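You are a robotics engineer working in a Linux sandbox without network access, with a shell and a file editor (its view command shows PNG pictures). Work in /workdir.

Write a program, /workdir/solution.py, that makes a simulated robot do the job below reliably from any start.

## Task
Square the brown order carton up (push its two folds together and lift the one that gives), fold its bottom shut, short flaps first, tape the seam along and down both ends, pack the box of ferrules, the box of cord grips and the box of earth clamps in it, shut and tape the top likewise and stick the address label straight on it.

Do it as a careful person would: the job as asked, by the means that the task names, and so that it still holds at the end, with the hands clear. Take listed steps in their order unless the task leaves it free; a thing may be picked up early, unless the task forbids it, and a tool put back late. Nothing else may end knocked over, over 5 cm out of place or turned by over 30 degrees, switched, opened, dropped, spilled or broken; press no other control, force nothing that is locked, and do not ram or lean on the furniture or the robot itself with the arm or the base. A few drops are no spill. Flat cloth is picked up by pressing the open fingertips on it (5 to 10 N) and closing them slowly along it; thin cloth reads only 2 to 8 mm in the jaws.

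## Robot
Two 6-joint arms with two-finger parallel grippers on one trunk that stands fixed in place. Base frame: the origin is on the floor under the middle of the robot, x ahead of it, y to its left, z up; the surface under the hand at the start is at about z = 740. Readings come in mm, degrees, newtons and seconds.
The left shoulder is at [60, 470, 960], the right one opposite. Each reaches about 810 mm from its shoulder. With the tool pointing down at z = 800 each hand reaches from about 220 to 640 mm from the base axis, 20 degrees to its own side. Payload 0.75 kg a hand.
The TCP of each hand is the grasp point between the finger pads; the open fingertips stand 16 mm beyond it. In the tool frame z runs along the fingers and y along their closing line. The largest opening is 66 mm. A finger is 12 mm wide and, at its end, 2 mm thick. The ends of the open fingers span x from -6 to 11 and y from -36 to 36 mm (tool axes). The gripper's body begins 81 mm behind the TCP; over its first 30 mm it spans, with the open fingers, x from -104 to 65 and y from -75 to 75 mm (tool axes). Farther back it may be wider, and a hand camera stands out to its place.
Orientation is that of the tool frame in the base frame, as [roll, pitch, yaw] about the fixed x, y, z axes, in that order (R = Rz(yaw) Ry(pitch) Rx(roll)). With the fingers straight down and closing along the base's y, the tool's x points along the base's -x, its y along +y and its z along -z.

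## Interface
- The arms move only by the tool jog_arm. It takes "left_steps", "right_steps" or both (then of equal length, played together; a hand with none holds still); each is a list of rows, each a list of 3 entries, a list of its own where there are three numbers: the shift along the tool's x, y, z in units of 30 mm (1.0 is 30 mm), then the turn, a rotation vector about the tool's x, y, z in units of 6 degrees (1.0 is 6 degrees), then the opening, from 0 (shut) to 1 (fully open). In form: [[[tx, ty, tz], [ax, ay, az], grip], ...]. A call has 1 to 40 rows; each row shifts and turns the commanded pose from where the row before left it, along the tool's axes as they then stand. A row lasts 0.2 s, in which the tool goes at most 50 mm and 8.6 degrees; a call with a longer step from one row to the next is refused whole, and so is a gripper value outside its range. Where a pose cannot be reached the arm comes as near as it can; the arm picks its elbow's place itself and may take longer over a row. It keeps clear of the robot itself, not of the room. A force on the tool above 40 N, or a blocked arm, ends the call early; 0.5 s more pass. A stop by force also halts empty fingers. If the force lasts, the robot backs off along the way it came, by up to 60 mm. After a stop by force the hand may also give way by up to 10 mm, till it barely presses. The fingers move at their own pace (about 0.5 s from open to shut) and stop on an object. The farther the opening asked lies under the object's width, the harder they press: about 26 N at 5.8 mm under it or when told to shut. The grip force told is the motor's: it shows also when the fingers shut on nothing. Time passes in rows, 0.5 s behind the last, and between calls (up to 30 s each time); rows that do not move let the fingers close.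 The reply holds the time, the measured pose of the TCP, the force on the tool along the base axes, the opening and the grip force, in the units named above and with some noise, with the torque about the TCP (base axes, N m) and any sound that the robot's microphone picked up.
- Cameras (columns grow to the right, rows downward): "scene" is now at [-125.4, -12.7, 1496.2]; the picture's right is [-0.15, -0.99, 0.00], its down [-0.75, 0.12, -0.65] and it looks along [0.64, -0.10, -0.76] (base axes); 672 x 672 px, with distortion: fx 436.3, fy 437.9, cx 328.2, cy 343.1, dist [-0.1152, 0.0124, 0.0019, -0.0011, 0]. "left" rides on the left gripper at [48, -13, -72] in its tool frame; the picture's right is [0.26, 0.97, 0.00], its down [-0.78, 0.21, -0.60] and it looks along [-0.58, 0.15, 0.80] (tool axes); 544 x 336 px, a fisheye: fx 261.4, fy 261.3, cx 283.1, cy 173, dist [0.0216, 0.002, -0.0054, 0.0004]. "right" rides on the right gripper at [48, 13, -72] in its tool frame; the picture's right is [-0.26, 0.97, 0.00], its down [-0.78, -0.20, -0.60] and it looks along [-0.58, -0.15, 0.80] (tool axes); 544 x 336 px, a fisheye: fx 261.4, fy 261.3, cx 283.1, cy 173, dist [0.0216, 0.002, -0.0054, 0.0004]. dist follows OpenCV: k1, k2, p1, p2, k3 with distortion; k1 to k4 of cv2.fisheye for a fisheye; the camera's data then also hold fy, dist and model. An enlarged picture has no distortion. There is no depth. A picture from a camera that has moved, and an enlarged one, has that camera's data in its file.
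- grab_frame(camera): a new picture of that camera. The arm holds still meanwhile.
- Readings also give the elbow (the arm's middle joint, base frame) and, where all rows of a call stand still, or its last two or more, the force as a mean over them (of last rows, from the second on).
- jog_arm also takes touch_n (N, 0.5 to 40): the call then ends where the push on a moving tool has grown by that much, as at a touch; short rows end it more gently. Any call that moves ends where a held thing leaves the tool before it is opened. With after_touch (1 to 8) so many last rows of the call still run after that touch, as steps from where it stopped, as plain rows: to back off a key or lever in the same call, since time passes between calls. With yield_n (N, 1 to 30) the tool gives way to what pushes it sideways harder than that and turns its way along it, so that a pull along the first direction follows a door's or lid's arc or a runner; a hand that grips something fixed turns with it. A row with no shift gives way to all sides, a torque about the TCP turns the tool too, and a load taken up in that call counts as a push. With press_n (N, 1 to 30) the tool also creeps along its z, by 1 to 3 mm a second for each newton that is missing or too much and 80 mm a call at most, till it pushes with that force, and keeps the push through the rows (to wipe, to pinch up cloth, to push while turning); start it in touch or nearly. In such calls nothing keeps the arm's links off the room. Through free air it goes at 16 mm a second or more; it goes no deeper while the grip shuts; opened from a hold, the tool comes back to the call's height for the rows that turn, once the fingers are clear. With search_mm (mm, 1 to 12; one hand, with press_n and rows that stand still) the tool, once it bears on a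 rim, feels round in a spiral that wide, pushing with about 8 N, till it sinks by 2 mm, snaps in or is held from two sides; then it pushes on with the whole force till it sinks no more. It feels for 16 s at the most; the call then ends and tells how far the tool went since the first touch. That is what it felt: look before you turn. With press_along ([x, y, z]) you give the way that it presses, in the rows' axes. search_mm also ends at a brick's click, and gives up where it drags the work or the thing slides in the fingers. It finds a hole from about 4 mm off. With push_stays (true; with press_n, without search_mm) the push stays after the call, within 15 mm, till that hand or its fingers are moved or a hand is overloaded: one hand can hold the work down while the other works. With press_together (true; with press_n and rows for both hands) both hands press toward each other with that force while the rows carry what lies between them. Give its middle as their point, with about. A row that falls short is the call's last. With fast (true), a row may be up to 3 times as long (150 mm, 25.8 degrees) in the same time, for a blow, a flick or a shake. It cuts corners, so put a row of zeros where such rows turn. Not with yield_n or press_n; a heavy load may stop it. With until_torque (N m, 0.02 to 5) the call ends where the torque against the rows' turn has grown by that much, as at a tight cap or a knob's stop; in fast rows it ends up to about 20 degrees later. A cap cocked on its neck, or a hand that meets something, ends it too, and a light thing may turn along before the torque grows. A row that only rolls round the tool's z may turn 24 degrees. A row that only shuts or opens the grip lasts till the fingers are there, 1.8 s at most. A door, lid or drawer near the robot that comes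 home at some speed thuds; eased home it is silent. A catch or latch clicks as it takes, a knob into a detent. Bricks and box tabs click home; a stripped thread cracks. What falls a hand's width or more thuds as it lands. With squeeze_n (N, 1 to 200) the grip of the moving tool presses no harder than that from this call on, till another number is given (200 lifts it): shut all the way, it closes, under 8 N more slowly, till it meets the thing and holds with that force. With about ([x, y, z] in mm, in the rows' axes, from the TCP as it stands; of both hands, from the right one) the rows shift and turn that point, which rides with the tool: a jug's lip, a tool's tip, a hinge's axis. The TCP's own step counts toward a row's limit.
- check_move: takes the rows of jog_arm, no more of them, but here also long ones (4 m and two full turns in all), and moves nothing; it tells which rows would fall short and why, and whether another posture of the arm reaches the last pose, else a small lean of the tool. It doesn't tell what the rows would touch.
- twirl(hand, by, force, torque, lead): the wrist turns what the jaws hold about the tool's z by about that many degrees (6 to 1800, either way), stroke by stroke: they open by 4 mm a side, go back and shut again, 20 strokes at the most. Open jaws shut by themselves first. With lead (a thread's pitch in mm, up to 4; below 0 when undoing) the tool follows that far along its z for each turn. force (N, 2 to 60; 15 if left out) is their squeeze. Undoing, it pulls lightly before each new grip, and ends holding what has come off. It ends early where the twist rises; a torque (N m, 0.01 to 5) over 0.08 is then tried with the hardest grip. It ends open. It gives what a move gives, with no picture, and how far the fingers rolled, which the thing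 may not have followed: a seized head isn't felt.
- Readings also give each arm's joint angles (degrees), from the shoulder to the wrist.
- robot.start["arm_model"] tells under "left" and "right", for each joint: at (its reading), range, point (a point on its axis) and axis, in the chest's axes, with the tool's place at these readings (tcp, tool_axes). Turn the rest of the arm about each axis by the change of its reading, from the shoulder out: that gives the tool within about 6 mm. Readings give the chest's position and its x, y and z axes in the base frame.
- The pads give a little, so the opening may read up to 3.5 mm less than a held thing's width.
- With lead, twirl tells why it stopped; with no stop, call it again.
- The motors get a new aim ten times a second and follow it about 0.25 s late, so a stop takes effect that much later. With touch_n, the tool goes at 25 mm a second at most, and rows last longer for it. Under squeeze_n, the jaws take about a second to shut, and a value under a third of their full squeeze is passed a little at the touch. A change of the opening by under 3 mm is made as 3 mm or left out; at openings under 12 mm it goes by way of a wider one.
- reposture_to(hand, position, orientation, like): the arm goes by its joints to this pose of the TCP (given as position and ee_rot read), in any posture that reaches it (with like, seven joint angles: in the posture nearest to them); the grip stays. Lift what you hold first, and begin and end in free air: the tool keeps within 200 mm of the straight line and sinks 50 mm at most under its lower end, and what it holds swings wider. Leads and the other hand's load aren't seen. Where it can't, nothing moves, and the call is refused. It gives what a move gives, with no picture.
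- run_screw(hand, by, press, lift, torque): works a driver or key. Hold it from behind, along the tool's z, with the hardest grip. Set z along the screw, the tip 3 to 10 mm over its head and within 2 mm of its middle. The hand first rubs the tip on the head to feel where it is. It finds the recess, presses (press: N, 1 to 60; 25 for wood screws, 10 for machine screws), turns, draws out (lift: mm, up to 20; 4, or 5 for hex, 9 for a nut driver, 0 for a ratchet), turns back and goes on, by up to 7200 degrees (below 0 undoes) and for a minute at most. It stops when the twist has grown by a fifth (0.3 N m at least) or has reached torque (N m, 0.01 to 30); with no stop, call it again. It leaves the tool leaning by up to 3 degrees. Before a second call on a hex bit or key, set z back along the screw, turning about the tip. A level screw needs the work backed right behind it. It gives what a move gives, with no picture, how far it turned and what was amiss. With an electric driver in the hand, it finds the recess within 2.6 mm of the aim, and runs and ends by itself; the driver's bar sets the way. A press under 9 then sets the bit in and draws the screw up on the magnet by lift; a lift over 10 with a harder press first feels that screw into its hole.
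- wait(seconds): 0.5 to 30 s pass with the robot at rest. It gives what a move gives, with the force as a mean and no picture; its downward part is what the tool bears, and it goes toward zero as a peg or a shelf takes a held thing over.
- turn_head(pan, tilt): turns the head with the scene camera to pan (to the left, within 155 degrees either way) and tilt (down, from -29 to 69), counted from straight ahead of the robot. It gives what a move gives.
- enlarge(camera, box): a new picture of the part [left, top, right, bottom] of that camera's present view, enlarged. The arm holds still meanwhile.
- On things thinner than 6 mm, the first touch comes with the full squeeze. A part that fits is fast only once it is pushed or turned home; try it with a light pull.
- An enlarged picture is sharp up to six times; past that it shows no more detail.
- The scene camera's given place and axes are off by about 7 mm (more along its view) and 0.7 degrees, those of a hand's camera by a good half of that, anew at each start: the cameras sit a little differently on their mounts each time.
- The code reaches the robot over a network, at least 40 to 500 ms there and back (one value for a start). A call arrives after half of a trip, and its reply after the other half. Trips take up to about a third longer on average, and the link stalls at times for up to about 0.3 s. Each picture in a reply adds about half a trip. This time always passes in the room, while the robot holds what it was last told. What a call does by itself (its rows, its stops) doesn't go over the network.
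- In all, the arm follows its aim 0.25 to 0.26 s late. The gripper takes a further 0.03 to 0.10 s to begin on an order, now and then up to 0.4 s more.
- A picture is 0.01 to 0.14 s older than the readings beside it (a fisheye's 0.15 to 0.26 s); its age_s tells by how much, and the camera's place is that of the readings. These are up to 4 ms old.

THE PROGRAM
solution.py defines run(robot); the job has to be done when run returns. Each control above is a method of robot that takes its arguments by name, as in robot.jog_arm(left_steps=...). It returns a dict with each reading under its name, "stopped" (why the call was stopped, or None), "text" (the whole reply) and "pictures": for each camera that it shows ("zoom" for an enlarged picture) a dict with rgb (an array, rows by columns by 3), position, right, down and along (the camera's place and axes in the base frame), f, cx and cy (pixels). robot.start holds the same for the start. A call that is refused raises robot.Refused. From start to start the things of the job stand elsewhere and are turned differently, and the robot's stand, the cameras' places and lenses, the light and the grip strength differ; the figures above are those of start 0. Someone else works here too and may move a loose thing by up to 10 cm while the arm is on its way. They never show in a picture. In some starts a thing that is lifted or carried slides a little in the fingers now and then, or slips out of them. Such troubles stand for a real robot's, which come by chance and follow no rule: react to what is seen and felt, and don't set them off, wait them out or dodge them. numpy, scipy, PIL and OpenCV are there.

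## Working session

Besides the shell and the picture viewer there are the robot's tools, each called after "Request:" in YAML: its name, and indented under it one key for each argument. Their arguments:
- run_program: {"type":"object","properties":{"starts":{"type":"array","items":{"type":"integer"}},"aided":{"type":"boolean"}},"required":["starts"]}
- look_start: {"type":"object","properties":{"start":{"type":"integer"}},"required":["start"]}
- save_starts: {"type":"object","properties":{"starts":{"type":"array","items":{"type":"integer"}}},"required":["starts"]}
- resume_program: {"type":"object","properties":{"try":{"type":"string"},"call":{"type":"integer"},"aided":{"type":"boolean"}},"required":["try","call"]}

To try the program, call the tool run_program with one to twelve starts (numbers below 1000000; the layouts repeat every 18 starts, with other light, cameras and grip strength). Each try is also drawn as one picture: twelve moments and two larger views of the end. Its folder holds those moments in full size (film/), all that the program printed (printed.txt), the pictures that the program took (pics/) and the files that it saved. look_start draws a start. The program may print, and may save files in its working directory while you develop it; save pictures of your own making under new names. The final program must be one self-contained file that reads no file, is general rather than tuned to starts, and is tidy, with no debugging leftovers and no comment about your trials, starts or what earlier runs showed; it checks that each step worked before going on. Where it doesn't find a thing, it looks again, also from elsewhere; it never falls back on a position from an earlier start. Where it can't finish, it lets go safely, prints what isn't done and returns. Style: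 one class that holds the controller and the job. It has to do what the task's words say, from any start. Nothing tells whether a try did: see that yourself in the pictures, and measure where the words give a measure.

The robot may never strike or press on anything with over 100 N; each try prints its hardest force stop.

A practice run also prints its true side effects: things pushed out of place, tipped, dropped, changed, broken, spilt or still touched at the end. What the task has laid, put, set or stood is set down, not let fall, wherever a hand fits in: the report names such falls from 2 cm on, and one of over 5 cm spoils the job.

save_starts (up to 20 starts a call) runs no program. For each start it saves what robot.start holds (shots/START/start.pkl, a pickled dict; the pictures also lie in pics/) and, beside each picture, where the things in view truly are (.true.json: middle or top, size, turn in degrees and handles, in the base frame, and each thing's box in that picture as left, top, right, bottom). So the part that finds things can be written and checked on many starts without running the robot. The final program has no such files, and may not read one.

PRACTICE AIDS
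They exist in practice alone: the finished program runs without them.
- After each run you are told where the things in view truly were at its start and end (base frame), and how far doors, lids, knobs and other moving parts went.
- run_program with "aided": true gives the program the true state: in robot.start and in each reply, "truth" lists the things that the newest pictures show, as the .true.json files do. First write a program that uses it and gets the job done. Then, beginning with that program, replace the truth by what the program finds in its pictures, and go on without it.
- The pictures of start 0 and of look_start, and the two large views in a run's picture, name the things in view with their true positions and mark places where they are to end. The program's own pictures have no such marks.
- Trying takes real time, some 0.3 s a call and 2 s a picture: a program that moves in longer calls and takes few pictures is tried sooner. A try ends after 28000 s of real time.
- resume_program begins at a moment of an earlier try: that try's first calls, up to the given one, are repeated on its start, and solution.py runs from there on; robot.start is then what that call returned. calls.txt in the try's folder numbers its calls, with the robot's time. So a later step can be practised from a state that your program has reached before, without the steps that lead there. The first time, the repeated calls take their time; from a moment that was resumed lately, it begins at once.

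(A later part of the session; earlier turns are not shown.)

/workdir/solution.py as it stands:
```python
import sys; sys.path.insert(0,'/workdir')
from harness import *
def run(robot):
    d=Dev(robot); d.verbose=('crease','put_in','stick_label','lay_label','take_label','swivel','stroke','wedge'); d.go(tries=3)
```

```bash
cd /workdir; cat src/d_vision.py src/e_survey.py
```

```text
    # ------------------------------------------------------------------ finding things

    def hsv(self, image, blur):
        return cv2.split(cv2.cvtColor(cv2.GaussianBlur(image, (0, 0), blur), cv2.COLOR_RGB2HSV))

    def card_map(self, image):
        """1 on card and tape, -1 on other things, 0 where a hand or the platform is in the way; and where none is."""
        hue, saturation, value = self.hsv(image, 1.5)
        card = np.where((hue < 20) | (saturation < 0.3), -1, np.clip((self.card_hue + 1.3 - hue) / 0.8, -1, 1))
        black = cv2.morphologyEx(np.uint8((saturation < 0.27) & (value < 115)), cv2.MORPH_OPEN, np.ones((5, 5)))
        clear = np.float32(1 - cv2.dilate(black, np.ones((11, 11))))
        return np.float32(card * clear), clear

    def edge_field(self, image, scale, card=0, clear=1):
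        """Per pixel, how clear an edge is there, as the cosine and sine of twice its direction, and if it is in view."""
        blank = np.zeros(image.shape[:2], np.float32)
        smooth = cv2.GaussianBlur(np.dstack([np.log(image + 12), blank + 0.1 * card]), (0, 0), scale)
        gx, gy = (cv2.Sobel(smooth, -1, *order) * scale / 8 for order in ((1, 0), (0, 1)))
        xx, yy, xy = (gx * gx).sum(2), (gy * gy).sum(2), (gx * gy).sum(2)
        field = np.dstack([yy - xx, -2 * xy]) * (clear / (xx + yy + 0.06 ** 2))[..., None]
        return cv2.GaussianBlur(np.dstack([field, blank + clear]), (0, 0), 0.7 * scale)

    def agreement(self, view, field, points, directions, shifts=np.zeros((1, 3))):
        """How much of some edges the picture shows and how much it could show, for each of some shifts."""
        pixels = project(view, points)
        along = project(view, points + directions) - pixels
        twice = (along[:, 0] + 1j * along[:, 1]) ** 2
        twice /= np.sqrt(abs(twice)) + 1e-9
        twice /= np.maximum(1, np.exp(-cdist(pixels, pixels, 'sqeuclidean') / 100) @ abs(twice) / 2)
        seen = sample(field, project(view, points + shifts[:, None]))
        return seen[..., 0] @ twice.real + seen[..., 1] @ twice.imag, (0.15 + 0.85 * seen[..., 2]) @ abs(twice) + 1e-9

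    def sweep(self, view, field, faces_at, paint, start, reach, swing, keep=3):
        """The likeliest places (x, y, yaw) of a shape, within reach and swing of start."""
        span = np.arange(-reach, reach + 1, 5)
        shifts = lattice(span, span, (0,))
        found = []
        for yaw in start[2] + np.arange(-swing, swing + 1, 4):
            faces, painted = faces_at(vec(start[0], start[1], yaw))
            seen, most = self.agreement(view, field, *outline(faces, view['position'], 14), shifts)
            scores = seen / most + 0.5 * sample(paint, project(view, spots_on(painted) + shifts[:, None])).mean(1)
            found.append((scores.max(), vec(*(start[:2] + shifts[scores.argmax(), :2]), yaw)))
        return [place for _, place in sorted(found, key=lambda item: -item[0])[:keep]]

    def silhouette(self, view, faces):
        shape = np.zeros(view['rgb'].shape[:2], np.uint8)
        for corners in project(view, faces[:, :1] + vec((0, 0), (1, 0), (1, 1), (0, 1)) @ faces[:, 1:]):
            cv2.fillConvexPoly(shape, np.int32(16 * corners), 1, cv2.LINE_8, 4)
        return shape

    def fit_carton(self, view, guess, reach, swing, loose):
        """The carton that fits a view best, and how well.  loose maps flaps to the range of their folds."""
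        def shaped(values):
            rest = values[3:] if len(values) > 3 else (guess['angle'], *guess['flaps'])
            return dict(guess, centre=vec(values[0], values[1], 0), yaw=values[2], angle=rest[0], flaps=list(rest[1:]))

        def measure(values, field):
            faces = carton_faces(shaped(values))
            seen, most = self.agreement(view, field, *outline(faces, view['position']))
            return seen[0], most[0], np.minimum(sample(card, project(view, spots_on(faces))), 0).sum()

        def score(values, field):
            seen, most, astray = measure(values, field)
            return seen - 0.2 * most + 5 * astray - 0.02 * (values[3] - guess['angle']) ** 2

        card, clear = self.card_map(view['rgb'])
        wide, coarse, fine = (self.edge_field(view['rgb'], scale, card, clear) for scale in (2.5, 2, 1))
        steps = vec(3, 3, 1.5, 2 * (guess['angle'] > 10), *[4 * (i in loose) for i in range(4)])
        fits = []
        for place in self.sweep(view, wide, lambda v: [carton_faces(shaped(v))] * 2, card,
                                vec(*guess['centre'][:2], guess['yaw']), reach, swing):
            values = climb(lambda v: score(v, coarse), np.r_[place, guess['angle'], guess['flaps']],
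                           steps * (np.arange(8) < 4), 2)[0]
            for i, (low, high) in loose.items():
                trials = [np.where(np.arange(8) == 4 + i, fold, values) for fold in np.arange(low, high + 1, 2.5)]
                values = max(trials, key=lambda v: score(v, fine))
            fits.append((score(values, fine), values))
        values = climb(lambda v: score(v, fine), max(fits, key=lambda fit: fit[0])[1], steps / 2)[0]
        seen, most, _ = measure(values, fine)
        shape = self.silhouette(view, carton_faces(shaped(values)))
        ring = cv2.dilate(shape, np.ones((31, 31))) > cv2.dilate(shape, np.ones((5, 5)))
        fill = (card[shape > 0].sum() / (clear[shape > 0].sum() + 1) - card[ring].sum() / (clear[ring].sum() + 1)) / 2
        self.parts = (seen / most, fill)
        return shaped(values), seen / most * np.clip((fill - 0.3) / 0.45, 0, 1)

    def fit_block(self, view, size, z, start, reach, swing, paint):
        """The place (x, y, yaw) of a block whose top is at z and has the colour that paint marks, and how well it fits."""
        def faces_at(values):
            return block_faces(level(values, z), values[2], size)[:5 if size[2] else 1]

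        def score(values):
            faces = faces_at(values)
            seen, most = self.agreement(view, fine, *outline(faces[:1], view['position'], 4))
            inside = faces[0, 0] + lattice(np.linspace(0.08, 0.92, 5), np.linspace(0.1, 0.9, 4)) @ faces[0, 1:]
            return seen[0] / most[0] * min(1, 0.3 + sample(paint, project(view, inside)).mean())

        fine = self.edge_field(view['rgb'], 1.2)
        places = self.sweep(view, self.edge_field(view['rgb'], 2.5), lambda v: (faces_at(v), faces_at(v)[:1]), paint,
                            start, reach, swing, keep=5)
        return max((climb(score, place, (2, 2, 2)) for place in places), key=lambda fit: fit[1])

    def colours(self, image):
        """Masks of the colours by which the things are known."""
        hue, saturation, value = self.hsv(image, 1)
        masks = {'blue': (abs(hue - 220) < 25) & (saturation > 0.35) & (value > 35),
                 'green': (abs(hue - 135) < 42) & (saturation > 0.28) & (value > 35),
                 'orange': (abs(hue - 29) < 12) & (saturation > 0.68) & (value > 60),
                 'white': (saturation < 0.3) & (value > 140),
                 'brown': (abs(hue - 31) < 12) & (abs(saturation - 0.45) < 0.17) & (value > 70),
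                 'wood': (abs(hue - 36) < 14) & (abs(saturation - 0.5) < 0.18) & (value > 70),
                 'dark': value < 95}
        return {name: mask.astype(np.float32) for name, mask in masks.items()}

    def blobs(self, mask, grid, least, bridge=3):
        """The patches of a mask as arrays of places, the largest first."""
        closed = cv2.morphologyEx(mask.astype(np.uint8), cv2.MORPH_CLOSE, np.ones((bridge, bridge)))
        _, labels, stats, _ = cv2.connectedComponentsWithStats(cv2.morphologyEx(closed, cv2.MORPH_OPEN, np.ones((3, 3))))
        return [grid[labels == label] for label in np.argsort(-stats[1:, 4]) + 1 if stats[label, 4] >= least]

    def rectangle(self, places):
        """Middle, heading of the long side, length and width of the rectangle round some places."""
        middle, (first, second), yaw = cv2.minAreaRect(places[:, :2].astype(np.float32))
        return vec(*middle, places[0, 2]), wrap(yaw + 90 * (first < second), 180), max(first, second), min(first, second)

    def find_gun(self, views):
        """The middle and heading of the lying tape gun, from its green hub and handle."""
        grid = self.table_grid(794)
        masks = self.colours(self.plan_view(views, grid))
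        patches = self.blobs(masks['green'], grid, 1200)
        eye = views[0]['position']
        for hub, handle in itertools.permutations(patches[:6], 2):
            middle, _, length, width = self.rectangle(hub)
            rear = on_height(eye, handle - eye, 775).mean(0)
            if 45 < width and length < 85 and self.rectangle(handle)[2] > 90 and abs(norm((middle - rear)[:2]) - 130) < 22:
                yaw = bearing(hub.mean(0) - rear) - 10.4
                return {'centre': level(hub.mean(0) - spin(Z * yaw) @ vec(35, 7.5, 0), 769), 'yaw': yaw}
        return None

    def find_tray(self, views):
        grid = self.table_grid(748)
        for patch in self.blobs(self.colours(self.plan_view(views, grid))['blue'], grid, 5000, bridge=9):
            middle, yaw, length, width = self.rectangle(patch)
            if 230 < length < 330 and 120 < width < 175:
                return {'centre': middle, 'yaw': yaw}
        return None

    def find_label(self, views):
        """The middle of the label on its feeder and the heading from its free end into the feeder."""
        grid = self.table_grid(815)
        masks = self.colours(self.plan_view(views, grid))
        for patch in self.blobs(masks['white'], grid, 3000, bridge=7):
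            middle, yaw, length, width = self.rectangle(patch)
            if abs(length - 100) < 12 and abs(width - 64) < 10:
                beside = middle + lattice((-15, 10, 35), (-43, 43), (0,)) @ spin(Z * yaw).T
                if self.colours(self.plan_view(views, beside[None]))['dark'].mean() > 0.5:
                    return {'centre': middle, 'yaw': yaw}
        return None

    def find_surroundings(self, views):
        """The table's near edge, and the leaflet and the cloth as obstacles."""
        grid = self.table_grid(step=2)
        masks = self.colours(self.plan_view(views, grid))
        lane = (grid[0, :, 1] > self.gun['centre'][1] + 100) & (grid[0, :, 1] < self.tray['centre'][1] - 100)
        self.near = grid[np.argmax(np.convolve(masks['wood'][:, lane].mean(1) > 0.8, np.ones(8), 'valid') == 8), 0, 0]
        self.far = grid[-1, 0, 0]
        for patch in self.blobs(masks['white'] * (grid[..., 0] > 480), grid, 1500)[:1]:
            ends = [patch[np.argmin(patch @ vec(1, side * 0.7, 0))] for side in (1, -1)]
            if norm(ends[1] - ends[0]) > 250:
                yaw = bearing(ends[1] - ends[0]) - 90
                self.far = min(end[0] for end in ends)
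                for back in (0, 30, 60, 90):
                    top = level((ends[0] + ends[1]) / 2 + (back + 60) * heading(yaw), 800 + 2.3 * back)
                    self.obstacles[f'leaflet {back}'] = (top, yaw, 60, 212)
        for patch in self.blobs(masks['orange'] * (grid[..., 1] > self.tray['centre'][1]), grid, 1000)[:1]:
            corner = patch.min(0)
            self.obstacles['cloth'] = (level(corner + (130, 120, 0), 855), 0, 150, 130)

    def find_box(self, view, name, start, reach, swing, z=744):
        size = BOXES[name]
        paint = self.colours(view['rgb'])['brown' if name == 'ferrules' else 'white']
        place, quality = self.fit_block(view, size, z + size[2], start, reach, swing, paint)
        return {'centre': level(place, z + size[2]), 'yaw': wrap(place[2], 180), 'quality': quality}

    def white_balance(self, views):
        """The gains that give the bare table its usual colour."""
        image = self.plan_view(views, self.table_grid(step=4))
        wood = image[self.woody(image)]
        return WOOD / np.median(wood[wood.sum(1) > np.percentile(wood.sum(1), 45)], axis=0)

    def table_views(self):
        return [self.look(vec(450, y, TABLE), 250) for y in (-530, -240, 50, 340)]

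    def mark_obstacles(self):
        self.obstacles['tray'] = (level(self.tray['centre'], 751), self.tray['yaw'], 145, 70)
        self.obstacles['feeder'] = (level(self.label['centre'] + 22 * heading(self.label['yaw']), 817),
                                    self.label['yaw'], 72, 61)
        for name, top, *halves in (('roll', (35, 7.5, 29), 55, 55), ('handle', (-90, -16, 18), 65, 15),
                                   ('roller', (115, -35, 29), 40, 28)):
            self.obstacles[name] = (self.gun['centre'] + spin(self.gun['yaw'] * Z) @ top, self.gun['yaw'], *halves)

    def locate(self, *states, loose=None, reach=30, swing=12, **expected):
        """Finds the carton in one of some states, near where it is expected or else farther off."""
        guesses = [{**self.carton, **expected, **state} for state in states or [{}]]
        best = None
        for reach, swing in ((reach, swing), (130, 44)):
            view = self.look(level(guesses[0]['centre'], TABLE + (5 if guesses[0]['angle'] < 10 else 100)), 190 + reach)
            for guess in guesses:
                fit = self.fit_carton(view, guess, reach, swing, loose or {})
                best = fit if best is None or fit[1] > best[1] else best
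                if best[1] > 0.3:
                    break
            if best[1] > 0.2:
                break
        if best[1] < 0.15:
            raise RuntimeError('the carton is not to be seen as expected')
        self.view = view
        return self.note_carton(best[0])

    def note_carton(self, carton):
        self.carton = carton
        faces = carton_faces(self.carton)
        corners = np.vstack([faces[:, 0], faces[:, 0] + faces[:, 2], faces.sum(1)])
        extent = abs((corners - self.carton['centre']) @ spin(Z * self.carton['yaw'])).max(0)
        self.obstacles['carton'] = (level(self.carton['centre'], extent[2]), self.carton['yaw'], *extent[:2])
        return self.carton

    def survey(self):
        """Finds all things of the job and calibrates the arms against the scene camera."""
        self.park()
        for _ in range(3):
            line = vec(420, -120, 800) - self.robot.start['pictures']['scene']['position']
            self.robot.turn_head(pan=bearing(line), tilt=float(np.degrees(np.arcsin(-unit(line)[2]))))
            self.overview = self.camera(self.robot.grab_frame(camera='scene')['pictures']['scene'])
            self.tint = self.tint * self.white_balance([dict(self.overview, rgb=self.overview['rgb'] * self.tint)])
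            views = self.table_views()
            self.gun, self.tray, self.label = self.find_gun(views), self.find_tray(views), self.find_label(views)
            if not (self.gun and self.tray and self.label):
                continue
            self.carton = {'lie': 'tube', 'angle': 2, 'flaps': [0] * 4, 'yaw': 0,
                           'centre': level((self.gun['centre'] + self.tray['centre']) / 2, 0)}
            flat = self.locate(reach=130, swing=32)
            self.card_hue = float(np.median(self.hsv(self.view['rgb'], 1.5)[0][self.silhouette(self.view, carton_faces(flat)) > 0]))
            if self.calibrate(views, flat):
                break
        else:
            raise RuntimeError('the things of the job could not be made out')
        views = [dict(view, **{key: self.camera(self.overview, self.scene_error)[key] for key in ('position', 'axes')})
                 for view in views]
        self.gun, self.tray, self.label = (self.find_gun(views) or self.gun, self.find_tray(views) or self.tray,
                                           self.find_label(views) or self.label)
        self.find_surroundings(views)
        self.mark_obstacles()
        for name in BOXES:
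            self.see_box(name)
        self.obstacles.pop('unknown', None)
        self.locate()
```

```bash
cd /workdir; cat src/f_square.py src/h_tape.py
```

```text
    # ------------------------------------------------------------------ squaring the carton up

    def tray_edge(self):
        return self.tray['centre'][1] - 146 * abs(sind(self.tray['yaw'])) - 71 * abs(cosd(self.tray['yaw']))

    def taping_site(self):
        return vec(max(360, self.near + 92), min(-150, self.tray_edge() - 104), 0)

    def drag_blank(self):
        """Slides the flat carton to where both hands reach its folds."""
        site = vec(max(325, self.near + 105), self.tray_edge() - 228, 0)
        site[1] = np.clip(self.gun['centre'][1] + 300, site[1], site[1] + 12)
        for _ in range(3):
            if norm(self.carton['centre'] - site) < 14 and abs(self.carton['yaw']) < 5:
                return
            carton = self.approach(self.locate, lambda carton: {
                'right': (level(carton['centre'], 815), frame(-Z, -heading(carton['yaw'])), 66)})
            start, axes = level(carton['centre'], 749), frame(-Z, -heading(carton['yaw']))
            push = 3.5 * unit(site - carton['centre']) - 10 * Z
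            self.move(10, right=[(start + 12 * Z, axes), (start, axes, 66, -10 * Z)])
            self.move(10, 2, right=[(level(site, 749), frame(-Z, -X), 66, push)] * 2 + [(level(site, 830), None)])
            self.locate(centre=site, yaw=0)

    def fold_poses(self, carton):
        """Poses of the shut left fingers at the left fold and of the outer right finger at the right fold."""
        ahead = heading(carton['yaw'])
        right = np.cross(ahead, Z)
        fold = level(carton['centre'] - (100 + 70 * cosd(carton['angle'])) * right, TABLE)

        def stop(out, up, lean=20, slant=None):
            roll, twist = slant or reach
            lean = min(lean, 23 - roll / 5)
            axes = frame(spin(roll * right) @ (sind(lean) * right - cosd(lean) * Z), spin(-twist * Z) @ right)
            return fold - out * right + up * Z - 3 * axes[:, 0], axes, 0

        def fork(angle, out, up, lean=15):
            axes = frame(-sind(lean) * right - cosd(lean) * Z, -ahead)
            corner = fold + (200 + 140 * cosd(angle) + out) * right + (3.5 + 140 * sind(angle) + up) * Z
            return corner + 33 * axes[:, 1], axes, 66

        def room(slant):
            joints = [inverse('left', *stop(out, up, 24, slant)[:2]) for out, up in ((-9, 0), (-9, 60), (12, -2), (2, -2))]
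            if any(q is None or abs(q[5]) > 166 for q in joints):
                return -np.inf
            return min(self.gap(self.body('left', q, 0), ('carton', 'tray')) for q in joints)

        reach = max(itertools.product((0, 8, 16, 24, 30), (0, 8, 16, 24)), key=lambda slant: min(room(slant), 4))
        return fold, right, stop, fork

    def push_folds(self):
        """Pushes the folds together, lifts the right one, and bends the tube past square, since it springs back."""
        def plan(carton):
            _, _, stop, fork = self.fold_poses(carton)
            return {'left': stop(12, 60), 'right': fork(carton['angle'], 16, 55)}

        carton = self.approach(self.locate, plan)
        fold, right, stop, fork = self.fold_poses(carton)
        start = carton['angle']
        flat = start < 10
        self.move(12, left=stop(12, 8), right=fork(start, 16, 0))
        floor = -self.feel('left', stop(12, 0), -Z)
        rise = -self.feel('right', fork(start, 16, -8), -Z) if flat else 0
        self.move(4, rest=2, left=stop(7, floor - 2), right=fork(start, 10, rise))
        self.settle('right', within=1.2)
        self.move(3, left=stop(2.5, floor - 2), right=fork(start, 0, rise))
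        arc = [step for step in ((2, 9, 8, 20, 15), (12, 14, 12, 20, 15), (12, 20, 13, 20, 15), (20, 20, 13, 20, 15),
                                 (30, 16, 12, 20, 15), (45, 12, 9, 22, 15), (60, 9, 7, 24, 18), (76, 6, 6, 24, 14))
               if step[0] >= start]
        for angle, push, brace, left_lean, right_lean in arc:
            toward = unit((200 + 140 * cosd(angle)) * right + 140 * sind(angle) * Z)
            self.move(5, rest=2, left=(*stop(2.5, floor - 2, left_lean), brace * toward - 3 * Z),
                      right=(*fork(angle, -2, rise, right_lean), -push * toward))
        self.move(5, left=[stop(5, floor - 2, 24), stop(17, floor + 2, 24)],
                  right=[(*fork(angle, -2, rise, 12), -3 * right - 10 * Z) for angle in (80, 86)])
        self.move(15, rest=0, left=[stop(28, 50, 24), stop(70, 170, 24)])
        self.park('left')
        self.move(6, right=[(*fork(angle, -2, rise, lean), -push * (0.2 * right + Z)) for angle, lean, push in
                            ((95, 10, 10), (110, 5, 6), (120, 2, 5), (130, 0, 4), (141, 0, 4))])
        self.now = self.robot.wait(seconds=4)
        self.move(8, right=[fork(125, 0, 5, 0), fork(105, 8, 12, 0), fork(80, 15, 25, 0), fork(80, 25, 70, 0)])
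        self.park()
        return level(fold, 0), right

    def square(self):
        if self.carton['angle'] < 10:
            self.drag_blank()
        if self.carton['angle'] < 78:
            fold, right = self.push_folds()
            self.locate(*[{'angle': angle, 'centre': fold + (100 + 70 * cosd(angle)) * right} for angle in (87, 65, 40, 2)])
        if self.carton['angle'] < 78:
            raise RuntimeError('the carton is not square')

    def stand(self):
        """Takes the lying tube by its upper bottom flap and stands it bottom up."""
        def held(carton, centre, tip_up, turn=0, bend=20, back=0):
            ahead = heading(carton['yaw'])
            left = np.cross(Z, ahead)
            body = spin(turn * Z) @ spin(tip_up * left)
            flap = body @ spin(bend * left)
            fingers = cosd(15) * ahead + sind(15) * left
            axes = flap @ frame(fingers, np.cross(-Z, fingers))
            hinge = centre + body @ (72 * sind(carton['angle']) * Z - 57.5 * ahead - 70 * cosd(carton['angle']) * left)
            return hinge - 43 * flap @ ahead - back * axes[:, 2], axes

        def lying(carton):
            return level(carton['centre'], TABLE + 3.5 + 70 * sind(carton['angle']))

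        if self.carton['lie'] == 'tube':
            carton = self.approach(self.locate, lambda carton: {'right': (*held(carton, lying(carton), 0, back=48), 66)})
            centre, site, turn = lying(carton), self.taping_site(), TAPING_YAW - 95 - carton['yaw']
            site[1] = min(site[1], self.tray_edge() - 124) - 14
            tip, axes = held(carton, centre, 0)
            self.move(10, right=[(tip - 8 * Z, axes), (tip - 8 * Z, axes, 25), (tip, axes, 10)])
            self.grip('right', 0)
            way = []
            for part in np.linspace(0.04, 1, 25):
                angle, turned = np.interp(part, (0, 0.55, 0.75), (0, 75, 90)), np.interp(part, (0.42, 0.95), (0, 1))
                height = 125.5 * sind(angle) + 73.5 * cosd(angle) + np.interp(part, (0, 0.4), (4, 24))
                way.append(held(carton, level(centre + turned ** 2 * (site - centre), TABLE + height), angle, turned * turn))
            down = level(site, TABLE + 124.5)
            self.move(18, 5, right=way)
            self.move(6, right=[held(carton, down, 90, turn), held(carton, down, 90, turn, bend=0)])
            self.grip('right', 40)
            self.move(12, right=held(carton, down, 90, turn, bend=0, back=70))
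            self.park()
            self.locate({'lie': 'legs', 'centre': site, 'yaw': TAPING_YAW, 'angle': carton['angle']}, {})
        if self.carton['lie'] != 'legs':
            raise RuntimeError('the carton does not stand')

    # ------------------------------------------------------------------ taping

    def gun_grasp(self, gun, offset=np.zeros(3)):
        """The right hand's pose at the lying gun, shifted in the gun's own axes."""
        turn = spin(gun['yaw'] * Z)
        return gun['centre'] + turn @ (self.hold[0] + offset), turn @ self.hold[1]

    def gun_pose(self, roller, ahead, tilt):
        """The right hand's pose that has the gun on edge, with its nose tilted down and its roller at a place."""
        nose = cosd(tilt) * ahead - sind(tilt) * Z
        turn = np.column_stack([nose, sind(tilt) * ahead + cosd(tilt) * Z, np.cross(ahead, Z)])
        return roller + turn @ (self.hold[0] - ROLLER), turn @ self.hold[1], 0

    def set_hold(self, tip, lean):
        """Notes where in the gun's own axes the fingertips hold it, and how far back the hand leans."""
        self.hold = (tip, frame(vec(sind(lean), 0, -cosd(lean)), -X))
        self.lever['right'] = (ROLLER - tip) @ self.hold[1]

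    def see_gun(self):
        for radius in (210, 330):
            gun = self.find_gun([self.look(self.gun['centre'], radius)])
            if gun:
                self.gun = gun
                self.mark_obstacles()
                return gun
        raise RuntimeError('the tape gun is not to be seen')

    def take_gun(self):
        gun = self.see_gun()
        for lean in (38, 41, 34):
            self.set_hold(vec(-38, -16, -14), lean)
            q = inverse('right', *self.gun_grasp(gun))
            if q is not None and abs(q[4] - self.offset['right'][4]) > 4:
                break
        self.travel(right=(*self.gun_grasp(gun, vec(-130, 0, 150)), 66))
        gun = self.see_gun()
        if self.gun_home is None or norm(gun['centre'] - self.gun_home['centre']) > 35:
            self.gun_home = gun
        self.travel(right=(*self.gun_grasp(gun, vec(-35, 0, 62)), 66))
        self.settle('right')
        self.move(22, rest=2, right=self.gun_grasp(gun))
        self.settle('right')
        self.grip('right', 0, 4)
        if not 16 < self.width('right') < 30:
            self.grip('right', 66)
            self.move(22, right=self.gun_grasp(gun, vec(-35, 0, 70)))
            raise RuntimeError('the tape gun was missed')
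        self.holding['right'] = 'gun'
        self.load['right'] = ((vec(15, -5, 0) - self.hold[0]) @ self.hold[1], 4.5)
        self.move(25, right=self.gun_grasp(gun, 75 * Z))
        self.set_hold(vec(-38, -17, -11), 41)
        self.carried['right'] = (np.vstack(GUN_PARTS) - self.hold[0]) @ self.hold[1]
        for part in ('roll', 'handle', 'roller'):
            del self.obstacles[part]

    def show_gun(self):
        place = vec(400, min(self.carton['centre'][1] - 175, -330), 905)
        self.travel(right=self.gun_pose(place, heading(bearing(place - self.overview['position'])), 85))

    def see_hold(self):
        """Shows the gun edge-on to the scene camera, to learn how it has settled in the fingers."""
        self.show_gun()
        tip, axes = self.pose('right')
        view = self.look(tip - 30 * Z, 210)
        tape, clear = self.card_map(view['rgb'])
        green = (2 * self.colours(view['rgb'])['green'] - 1) * clear

        def score(values):
            held = frame(vec(sind(values[2]), 0, -cosd(values[2])), -X)
            roll, handle, nose = (cv2.fillConvexPoly(np.zeros(tape.shape, np.uint8), cv2.convexHull(np.int32(
                16 * project(view, tip + (part - (values[0], -20, values[1])) @ held @ axes.T))), 1, cv2.LINE_8, 4) > 0
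                for part in GUN_PARTS)
            return (tape[(roll | nose) & ~handle].sum() + green[handle].sum()) / (roll | nose | handle).sum()

        values, quality = climb(score, (-40, -16, 40), (4, 4, 3), 4)
        self.parts = quality
        if quality < 0.3 or self.width('right') < 12:
            raise RuntimeError('the tape gun is not in the hand as it should be')
        self.set_hold(vec(values[0] + 7, -17, values[1] + 4), values[2] - 1)

    def put_gun_back(self):
        if self.width('right') > 12:
            self.gun = self.gun_home
            self.travel(right=(*self.gun_grasp(self.gun, 70 * Z), 0))
            self.settle('right')
            self.move(12, right=[self.gun_grasp(self.gun, 12 * Z), self.gun_grasp(self.gun, 5 * Z)])
            self.load['right'] = (np.zeros(3), 0)
            self.move(rest=2, right=self.gun_grasp(self.gun, -Z))
            self.grip('right', 66, 4)
            self.move(22, right=self.gun_grasp(self.gun, vec(-40, 0, 66)))
        self.empty('right')
        self.mark_obstacles()

    def roll(self, *points, speed):
        """Takes the roller through (along the seam, above the lid, push along, push down)."""
        top, ahead, _ = self.lid()
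        self.move(speed, 3, rest=2, right=[(*self.gun_pose(top + along * ahead + up * Z, ahead, 23), push * ahead - down * Z)
                                           for along, up, push, down in points])

    def press_roller(self, along, up, push, down):
        """Sets the roller on a face with a push, and returns the place (along, up) where it bears that push."""
        place, way = vec(along, up), unit(vec(push, -down))
        for _ in range(3):
            self.roll((*place, push, down), speed=5)
            miss = way @ (self.miss('right') @ self.lid()[1], self.miss('right')[2])
            place += way * np.clip(miss, -6, 6)
            if abs(miss) < 3:
                break
        return place

    def stroke(self, start, firmer):
        """Draws the roller from a place on the seam along it, and presses the tape down the near end bit by bit."""
        top, ahead, _ = self.lid()
        self.travel(0.8, right=(*self.gun_pose(top + min(start - 40, 0) * ahead + 85 * Z, ahead, 23), True))
        self.roll((start, 45, 0, 0), speed=12)
        self.settle('right')
        self.roll((start, 24, 0, 0), speed=12)
        down, push = 4.9 + firmer, 4 + firmer
        up = self.press_roller(start, 15, 0, down)[1]
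        heights = up - vec(26, 18, 34, 42, 50, 58, 65)
        self.roll((-99, up, -0.5, down), (-111, up - 4, 1, 3), (-124, up - 12, 0, 0), (-128, heights[0], 0, 0), speed=7)
        wall = self.press_roller(-118, heights[0], push, 0)[0]
        for last, height in zip(heights, heights[1:]):
            self.roll((wall - 4, last, 0, 0), (wall - 4, height, 0, 0), (wall, height, push, 0), speed=8)
        self.roll((wall - 12, heights[-1], 0, 0), (-150, 40, 0, 0), speed=12)

    def see_tape(self, reach):
        """Whether tape runs down the near end, and along the seam as far as reach."""
        axes, top = carton_axes(self.carton).T, self.lid()[0]
        seam = top + lattice(np.arange(-90, reach + 1, 5), (-12, 12), (0,)) @ axes
        end = top + lattice((-103.5,), (-12, 12), np.arange(-10, -41, -5)) @ axes
        tape = self.colours(self.view['rgb'])['orange']
        seam, end = (sample(tape, project(self.view, points)) > 0.5 for points in (seam, end))
        return seam.reshape(-1, 2).any(1).all() and end.reshape(2, -1).any(0).all()

    def tape(self, first):
        """Shuts the long flaps and tapes the near part of the seam; the second strip overlaps the first."""
        hold, start, reach = ((40, -11), -50, -60) if first else ((0, 48), 66, 90)
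        self.locate(loose=dict.fromkeys((1, 3), (35, 90)) if first else None)
        if self.see_tape(reach):
            self.note_carton(dict(self.carton, flaps=[90] * 4))
            return
        self.shift(self.taping_site(), TAPING_YAW, 32)
        self.take_gun()
        self.see_hold()
        self.locate()
        self.hold_flaps(*hold, 16)
        if self.locate(loose={3: (35, 90)} if first else None, flaps=[90] * 4, reach=15)['flaps'][3] < 80:
            raise RuntimeError('the long flaps are not held shut')
        self.carton['flaps'] = [90] * 4
        for firmer in (0, 0.7, 1.4):
            self.stroke(start, firmer)
            self.see_hold()
            self.locate(reach=15)
            if self.see_tape(reach):
                break
        self.release_flaps()
        self.put_gun_back()
        self.park()
        self.locate()
        if not self.see_tape(reach):
            raise RuntimeError('the tape does not cover the seam and its end')
```

```bash
cd /workdir; cat src/i_turn.py src/z_run.py; cat harness.py
```

```text
    # ------------------------------------------------------------------ turning and shifting the carton

    def squeeze_poses(self, spot, yaw, tipped, gap, squeeze=0):
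        """The shut fingertips of both hands on the long walls, either side of a spot."""
        lean = 5 if self.carton['lie'] == 'upright' else 0
        left, axle = heading(yaw + 90), heading(yaw + 94)
        return {hand: (spot + side * (73.5 + gap) * left,
                       spin((tipped + 5) * axle) @ frame(-side * cosd(lean) * axle - sind(lean) * Z, -Z), 0,
                       squeeze * (0.15 * Z - side * left)) for hand, side in SIDE.items()}

    def carry(self, back, height, *way):
        """Squeezes the long walls between both hands' fingertips and takes them through (place, yaw, tipped forward)."""
        def spot(carton):
            return level(carton['centre'] - back * heading(carton['yaw']), TABLE + height)

        poses = self.squeeze_poses
        carton = self.approach(self.locate, lambda carton: {
            hand: (*pose[:3], True) for hand, pose in poses(spot(carton) + 10 * Z, carton['yaw'], 0, 30).items()}, self.carton)
        self.move(10, **poses(spot(carton), carton['yaw'], 0, 10))
        self.settle(*SIDE)
        self.move(4, rest=2, **poses(spot(carton), carton['yaw'], 0, -1.5, 6))
        self.move(7, 4, rest=2, **{hand: [poses(*point, -1.5, 6)[hand] for point in way] for hand in SIDE})
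        end, yaw, tipped = way[-1]
        self.move(6, **poses(end + 2 * Z, yaw, tipped, 12))
        self.move(15, **poses(end + 60 * Z, yaw, 0.9 * tipped, 30))
        self.park()

    def shift(self, site, yaw, within):
        """Slides the standing carton to a site, unless it is there."""
        for _ in range(3):
            carton = self.locate()
            if norm(carton['centre'] - site) < within and abs(carton['yaw'] - yaw) < within / 4:
                return
            height = {'legs': 125, 'upright': 105}[carton['lie']]
            self.carry(0, height, (level(site, TABLE + height), yaw, 0))
            self.carton = dict(self.carton, centre=site, yaw=yaw)
        raise RuntimeError('the carton is not where the work needs it')

    def swivel(self, facing, turn):
        """Turns the carton clockwise with a fingertip of each hand, on the wall that faces some way and the opposite one."""
        def poses(carton, turned, gap, up=0):
            normal = facing + wrap(carton['yaw'] - facing, 90) - turned
            half, aside = (103.5, 44) if abs(wrap(carton['yaw'] - facing, 180)) < 45 else (73.5, 62)
            spot = (half + gap) * heading(normal) + aside * heading(normal - 90)
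            middle = level(carton['centre'], self.lid()[0][2] - 19 + up)
            return {'left': (middle + spot, frame(cosd(14) * heading(-72 + turned / 12) - sind(14) * Z, -Z), 0),
                    'right': (middle - spot, frame(sind(16) * heading(normal) - cosd(16) * Z, -X), 0)}

        carton = self.approach(self.locate, lambda carton: {
            hand: (*pose, hand == 'left') for hand, pose in poses(carton, 0, 24, 50).items()}, self.carton)
        way = [poses(carton, 0, 20), *[poses(carton, turned, 3) for turned in np.linspace(0, turn, 10)],
               poses(carton, turn, 22), poses(carton, turn, 30, 60)]
        self.move(8, **{hand: [both[hand] for both in way] for hand in SIDE})
        self.park()
        self.locate({'yaw': carton['yaw'] - turn}, {'yaw': carton['yaw'] - turn / 2}, {})

    def turn_round(self):
        """Brings the far end of the shut carton to the front."""
        site = self.taping_site()
        if self.locate()['yaw'] > -40 and self.carton['centre'][1] > self.tray_edge() - 138:
            self.shift(vec(site[0], self.tray_edge() - 150, 0), TAPING_YAW, 12)
        for _ in range(4):
            facing = 160 + wrap(self.carton['yaw'] - 160, 90)
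            self.swivel(facing, min(facing - 90 - TAPING_YAW, self.carton['yaw'] + 180 - TAPING_YAW))
            if self.carton['yaw'] < TAPING_YAW - 160:
                self.note_carton(dict(self.carton, yaw=self.carton['yaw'] + 180))
                return
        raise RuntimeError('the carton does not turn round')

    def turning_site(self):
        """A place and a heading at which both hands can turn the carton over, clear of the other things."""
        def room(site, yaw):
            ahead, least = heading(yaw), np.inf
            for along, height, tipped, gap in ((16, 114, 90, 12), (16, 114, 90, -6), (35, 255, 90, -6), (35, 216, 81, 30),
                                               (-20, 122, 0, -6), (-20, 132, 0, 30)):
                for hand, pose in self.squeeze_poses(level(site + along * ahead, TABLE + height), yaw, tipped, gap).items():
                    q = inverse(hand, *pose[:2], True)
                    if q is None or q[2] < 15:
                        return -np.inf
                    least = min(least, self.gap(self.body(hand, q, 0), ('carton',)))
            return least

        best = vec(max(335, self.near + 95), self.tray_edge() - 192, 0)
        choices = [(best + vec(x, y, 0), yaw) for y in range(0, 57, 8) for x in (0, -12, 12, 24, 36) for yaw in (0, -3, -6, -9)]
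        return max(choices, key=lambda choice: min(room(*choice), 5))

    def quarter_turn(self, height, lifted, landed, end, yaw):
        middle = level((self.carton['centre'] - 55 * heading(yaw) + end) / 2, TABLE + lifted - 30)
        self.carry(55, height, (middle, (self.carton['yaw'] + yaw) / 2, 40), (level(end, TABLE + lifted), yaw, 90),
                   (level(end, TABLE + landed), yaw, 90))

    def turn_over(self):
        self.locate()
        site, yaw = self.turning_site()
        if self.carton['lie'] == 'legs':
            end = site + 35 * heading(yaw)
            self.quarter_turn(125.5, 255, 156, end, yaw)
            self.locate({'lie': 'side', 'flaps': [0] * 4, 'angle': 180 - self.carton['angle'], 'centre': end, 'yaw': yaw}, {})
        if self.carton['lie'] == 'side':
            self.quarter_turn(122, 230, 114, site + 16 * heading(yaw), yaw)
            self.locate({'lie': 'upright', 'centre': site, 'yaw': yaw}, {})
        if self.carton['lie'] != 'upright':
            raise RuntimeError('the carton is not upright')

    # ------------------------------------------------------------------ the job

    def empty(self, hand):
        self.holding[hand] = None
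        self.carried[hand], self.lever[hand], self.load[hand] = np.zeros((0, 3)), np.zeros(3), (np.zeros(3), 0)

    def let_go(self):
        """Backs both hands off, puts down what they hold and parks them."""
        for hand in SIDE:
            tip, axes = self.pose(hand)
            opening = 0 if self.holding[hand] else min(66, self.width(hand) + 12)
            ways = [(tip + back * axes[:, 2] + up * Z, axes, opening) for back, up in ((-40, 70), (-50, 20), (0, 50))]
            for attempt in [functools.partial(self.move, **{hand: way}) for way in ways if tip[2] < 1000]:
                if self.attempt(attempt):
                    break
        for hand, held in self.holding.items():
            if held:
                self.attempt(self.put_gun_back if held == 'gun' else functools.partial(self.set_box_down, hand, *held[1:]))
        for hand in SIDE:
            self.attempt(functools.partial(self.park, hand))

    def attempt(self, action):
        try:
            action()
        except (RuntimeError, self.robot.Refused) as trouble:
            print(trouble)
            return False
        return True

    def close_top(self):
        self.shift(self.taping_site(), TAPING_YAW, 24)
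        self.fold_flaps()

    def steps(self):
        def taping(face):
            return [(f'taping one end of its {face}', functools.partial(self.tape, True)), ('turning it round', self.turn_round),
                    (f'taping the other end of its {face}', functools.partial(self.tape, False))]

        return [('finding the things', self.survey), ('squaring the carton up', self.square),
                ('standing it bottom up', self.stand), ('folding its bottom', self.fold_flaps), *taping('bottom'),
                ('turning it over', self.turn_over),
                *[(f'packing the {name}', functools.partial(self.pack, name)) for name in BOXES],
                ('folding its top', self.close_top), *taping('top'), ('sticking the label on', self.stick_label)]

    def work(self):
        steps = self.steps()
        for done, (_, step) in enumerate(steps):
            for _ in range(3):
                if self.attempt(step):
                    break
                self.let_go()
            else:
                print('Not done: ' + ', '.join(name for name, _ in steps[done:]))
                return
        print('The carton is packed, taped and labelled.')


def run(robot):
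    Packer(robot).work()
import sys, os, pickle, time, traceback, glob
import numpy as np, cv2
import job
from job import *
np.set_printoptions(precision=1, suppress=True, linewidth=220, legacy='1.25')
class Spy:
    def __init__(s,robot,d): s.r=robot; s.d=d; s.start=robot.start; s.Refused=robot.Refused
    def __getattr__(s,n):
        f=getattr(s.r,n)
        def g(**k):
            d=s.d; d.calls+=1
            try: r=f(**k)
            except s.r.Refused as e: print('   ! refused',n,str(e)[:160]); raise
            if r.get('pictures') and 'truth' in r:
                t=r['truth']; d.truth={x['name']:x for x in (t['things'] if isinstance(t,dict) else t)}
            extra=[l for l in r['text'].split('\n') if l.startswith(('stopped','heard','right hand out','left hand out')) or 'reach' in l]
            if extra and not all(l.startswith('heard') and set(re.findall(r'\w+',l))<={'heard','rip','snap'} for l in extra): print(f'   ! #{d.calls}',' | '.join(extra).split('; the commanded')[0].replace('the force on the tool changed by as much as was asked','touch')[:170]+(' '+extra[-1] if len(extra)>1 and extra[-1].startswith('heard') else ''))
            return r
        return g
class Dev(Packer):
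    def __init__(s,robot):
        s.calls=0; s.truth={}; s.stage=0
        super().__init__(Spy(robot,s))
        if s.now['clock']>0:
            k=s.key(); f=min(glob.glob('/workdir/ck/*.pkl'),key=lambda f:sum(abs(float(a)-float(b)) for a,b in zip(f[12:-4].split('_'),k.split('_'))))
            now=s.now; s.__dict__.update(pickle.load(open(f,'rb'))); s.now=now; print('resumed',f[12:],k,'stage',s.stage)
    def key(s): return '%.1f_%.0f_%.0f_%.0f'%(s.now['clock'],*s.now['left_position'][:2],s.now['right_position'][0])
    def keep(s,name=''):
        s.now=s.robot.wait(seconds=.5)
        d={k:v for k,v in s.__dict__.items() if k not in('robot','now','view','last')}
        if 'overview' in d: d['overview']=dict(d['overview'],rgb=np.zeros(d['overview']['rgb'].shape[:2],bool))
        pickle.dump(d,open(f'/workdir/ck/{s.key()}.pkl','wb')); print(f'== {name} done: call {s.calls} t={s.now["clock"]:.0f}',flush=True)
    def tell(s,h):
        p,R=s.pose(h); c,Rc=s.target(h)
        print(f"   #{s.calls} {h[0].upper()}",p,'err',p-c,turn_of(R@Rc.T),'w',s.width(h),s.now[h+'_gripper_force'],'q',s.joints(h).round().astype(int))
    verbose=()
    def play(s,paths,**o):
        r=super().play(paths,**o); st=[f for f in traceback.extract_stack() if f.filename.endswith(('job.py','solution.py'))]
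        w=[f for f in st if f.name in s.verbose]
        if w: print(f'   #{s.calls} {w[-1].name[:8]}:{w[-1].lineno}',' '.join(f"{h[0].upper()} {s.pose(h)[0]} m{s.miss(h)} w{s.width(h):.0f} F{np.round(s.now[h+'_contact_force']).astype(int)}" for h in paths))
        return r
    def true_carton(s):
        T={k.replace('brown order carton','').strip():v for k,v in s.truth.items() if k.startswith('brown order carton')}
        o=''; c=T.get(''); th=T['left wall']['now'] if 'left wall' in T else 180-T['back wall']['now'] if 'back wall' in T else None
        if c:
            f=vec(*c['centre']); lie=s.carton['lie']; t=th or s.carton['angle']
            if c['tilt']<45: y=c['yaw']+90; C=f+70*cosd(t)*heading(c['yaw'])
            elif lie=='side': y=np.nan; C=f-72*Y
            else:
                y=wrap(c['yaw'],180); C=f-72*np.cross(Z,heading(y))+70*cosd(t)*heading(c['yaw'])
            o=f"err {(s.carton['centre']-C)[:2]} {s.carton['yaw']-y:.1f} z{f[2]:.0f} tilt {c['tilt']}"
        return o+f' th {th} '+' '.join(f"{k[0]}{k.split()[1][0].upper()}{v['now']:.0f}" for k,v in sorted(T.items()) if 'flap' in k and abs(v['now'])>3)
    def fit_carton(s,view,guess,reach,swing,loose):
        k,q=super().fit_carton(view,guess,reach,swing,loose); old=getattr(s,'carton',None); s.carton=k
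        print(f"   #{s.calls} {k['lie']}",k['centre'][:2],f"yaw {k['yaw']:.1f} ang {k['angle']:.0f}",np.round(k['flaps']).astype(int),f'q{q:.2f} f{s.parts[1]:.2f} |',s.true_carton()); s.carton=old
        s.draw(view,outline(carton_faces(k),view['position'])[0]); return k,q
    def draw(s,view,pts,name=''):
        im=np.clip(view['rgb'][...,::-1],0,255).astype(np.uint8).copy()
        for u in project(view,pts): cv2.circle(im,tuple(int(x) for x in np.round(u)),1,(255,0,0),-1)
        cv2.imwrite(f'fit{s.calls:04d}{name}.jpg',im)
    def calibrate(s,views,flat):
        pickle.dump([dict(v,rgb=np.clip(v['rgb'],0,255).astype(np.uint8)) for v in views],open('views.pkl','wb'))
        r=super().calibrate(views,flat); print('   cal',r,s.scene_error,s.offset['left'],s.offset['right']); return r
    def survey(s):
        super().survey(); print('   gun',s.gun['centre'][:2],round(s.gun['yaw']),'tray',s.tray['centre'][:2],round(s.tray['yaw']),'label',s.label['centre'][:2],round(s.label['yaw']),'near/far',s.near,s.far,'cloth' in s.obstacles)
    def thing(s,k): return next((v for n,v in s.truth.items() if k in n),None)
    def true_hold(s):
        g=s.thing('tape gun')
        if not g: return ''
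        import dev
        tip,ax=s.pose('right'); c,G=dev.gunpose([g],ax@s.hold[1].T); z=G.T@ax
        return f"true tip {G.T@(tip-c)} lean {np.degrees(np.arctan2(z[0,2],-z[2,2])):.1f} roller err {c+G@ROLLER-tip-ax@s.lever['right']}"
    def see_hold(s):
        try: super().see_hold()
        finally:
            tip,ax=s.pose('right'); print(f'   #{s.calls} hold',s.hold[0],round(np.degrees(np.arcsin(s.hold[1][0,2])),1),'w',s.width('right'),s.parts,s.true_hold())
            pickle.dump((dict(s.last,rgb=np.clip(s.last['rgb'],0,255).astype(np.uint8)),tip,ax,s.true_hold()),open(f'hold{s.calls}.pkl','wb'))
            s.draw(s.last,tip+(np.vstack(GUN_PARTS)-s.hold[0])@s.hold[1]@ax.T)
    def look(s,*a): s.last=super().look(*a); return s.last
    spy=False
    def roll(s,*p,**k):
        try: r=super().roll(*p,**k); return r
        finally:
            if s.spy:
                s.look(s.lid()[0],230); t=s.thing('tape gun'); print('      ',s.true_carton()[:30],'w',s.width('right'),s.true_hold())
            if any(p[-1][2:]) or s.spy: print(f'   #{s.calls} roll',np.array(p[-1]),'miss',s.miss('right'),'dq',(s.joints('right')-s.goal['right'][0]),'w',s.width('right'),re.findall('heard: (.*)',s.now['text']))
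    def see_tape(s,reach):
        r=super().see_tape(reach); print('   tape',r); return r
    def find_box(s,view,name,*a,**k):
        b=super().find_box(view,name,*a,**k); t=s.thing('box of '+name)
        print(f"   #{s.calls} {name} q{b['quality']:.2f}",b['centre'][:2],t and ((b['centre']-t['centre'])[:2],round(wrap(b['yaw']-t['yaw'],180))))
        if b['quality']<.5: s.draw(view,outline(block_faces(b['centre'],b['yaw'],BOXES[name])[:1],view['position'],4)[0])
        return b
    def put_in(s,h,name):
        w=s.width(h); super().put_in(h,name); s.park(); s.look(level(s.carton['centre'],820),180); t=s.thing('box of '+name)
        print('   in',h,w,t and ((t['centre']-level(s.carton['centre'],740))@spin(Z*s.carton['yaw']),t['yaw'],t['tilt']))
    def see_over_lid(s,up):
        r=super().see_over_lid(up); t=s.thing('address label'); top,a,l=s.lid()
        print(f'   #{s.calls} label up {up}',r and ((r['centre']-top)@np.c_[a,l],round(wrap(r['yaw']-s.carton['yaw'],180),1)),'true',t and ((t['centre']-top)@np.c_[a,l,Z],round(wrap(t['yaw']+90-s.carton['yaw'],180),1),t['tilt'])); return r
    def attempt(s,f):
        try: f(); return True
        except (RuntimeError,s.robot.Refused) as e:
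            tb=[x for x in traceback.extract_tb(e.__traceback__) if x.filename.endswith('job.py')]
            print(f'FAILED #{s.calls}',e,[(x.name,x.lineno) for x in tb][-4:]); return False
    def go(s,*a,**k):
        out=sys.stdout; sys.stdout=open('log.txt','w',buffering=1); t=time.time()
        try: s.go2(*a,**k)
        except Exception: print('FAILED crash',traceback.format_exc()[-600:])
        finally: sys.stdout.close(); sys.stdout=out
        print('stage',s.stage,'real %.0f'%(time.time()-t)); print(''.join([l[:110].rstrip()+'\n' for l in open('log.txt') if l.startswith('FAILED')][-3:]))
    def go2(s,upto=99,tries=2,stages=None):
        if 'gun' in s.obstacles: del s.obstacles['gun']; s.mark_obstacles(); s.trim={h:np.zeros(6) for h in SIDE}
        for i,(name,f) in enumerate((stages or s.steps())[:upto+1]):
            if i<s.stage: continue
            for k in range(tries):
                if s.attempt(f): break
                [s.tell(h) for h in SIDE]; s.let_go()
            else: return False
            s.stage=i+1; s.keep(name)
        return True
```

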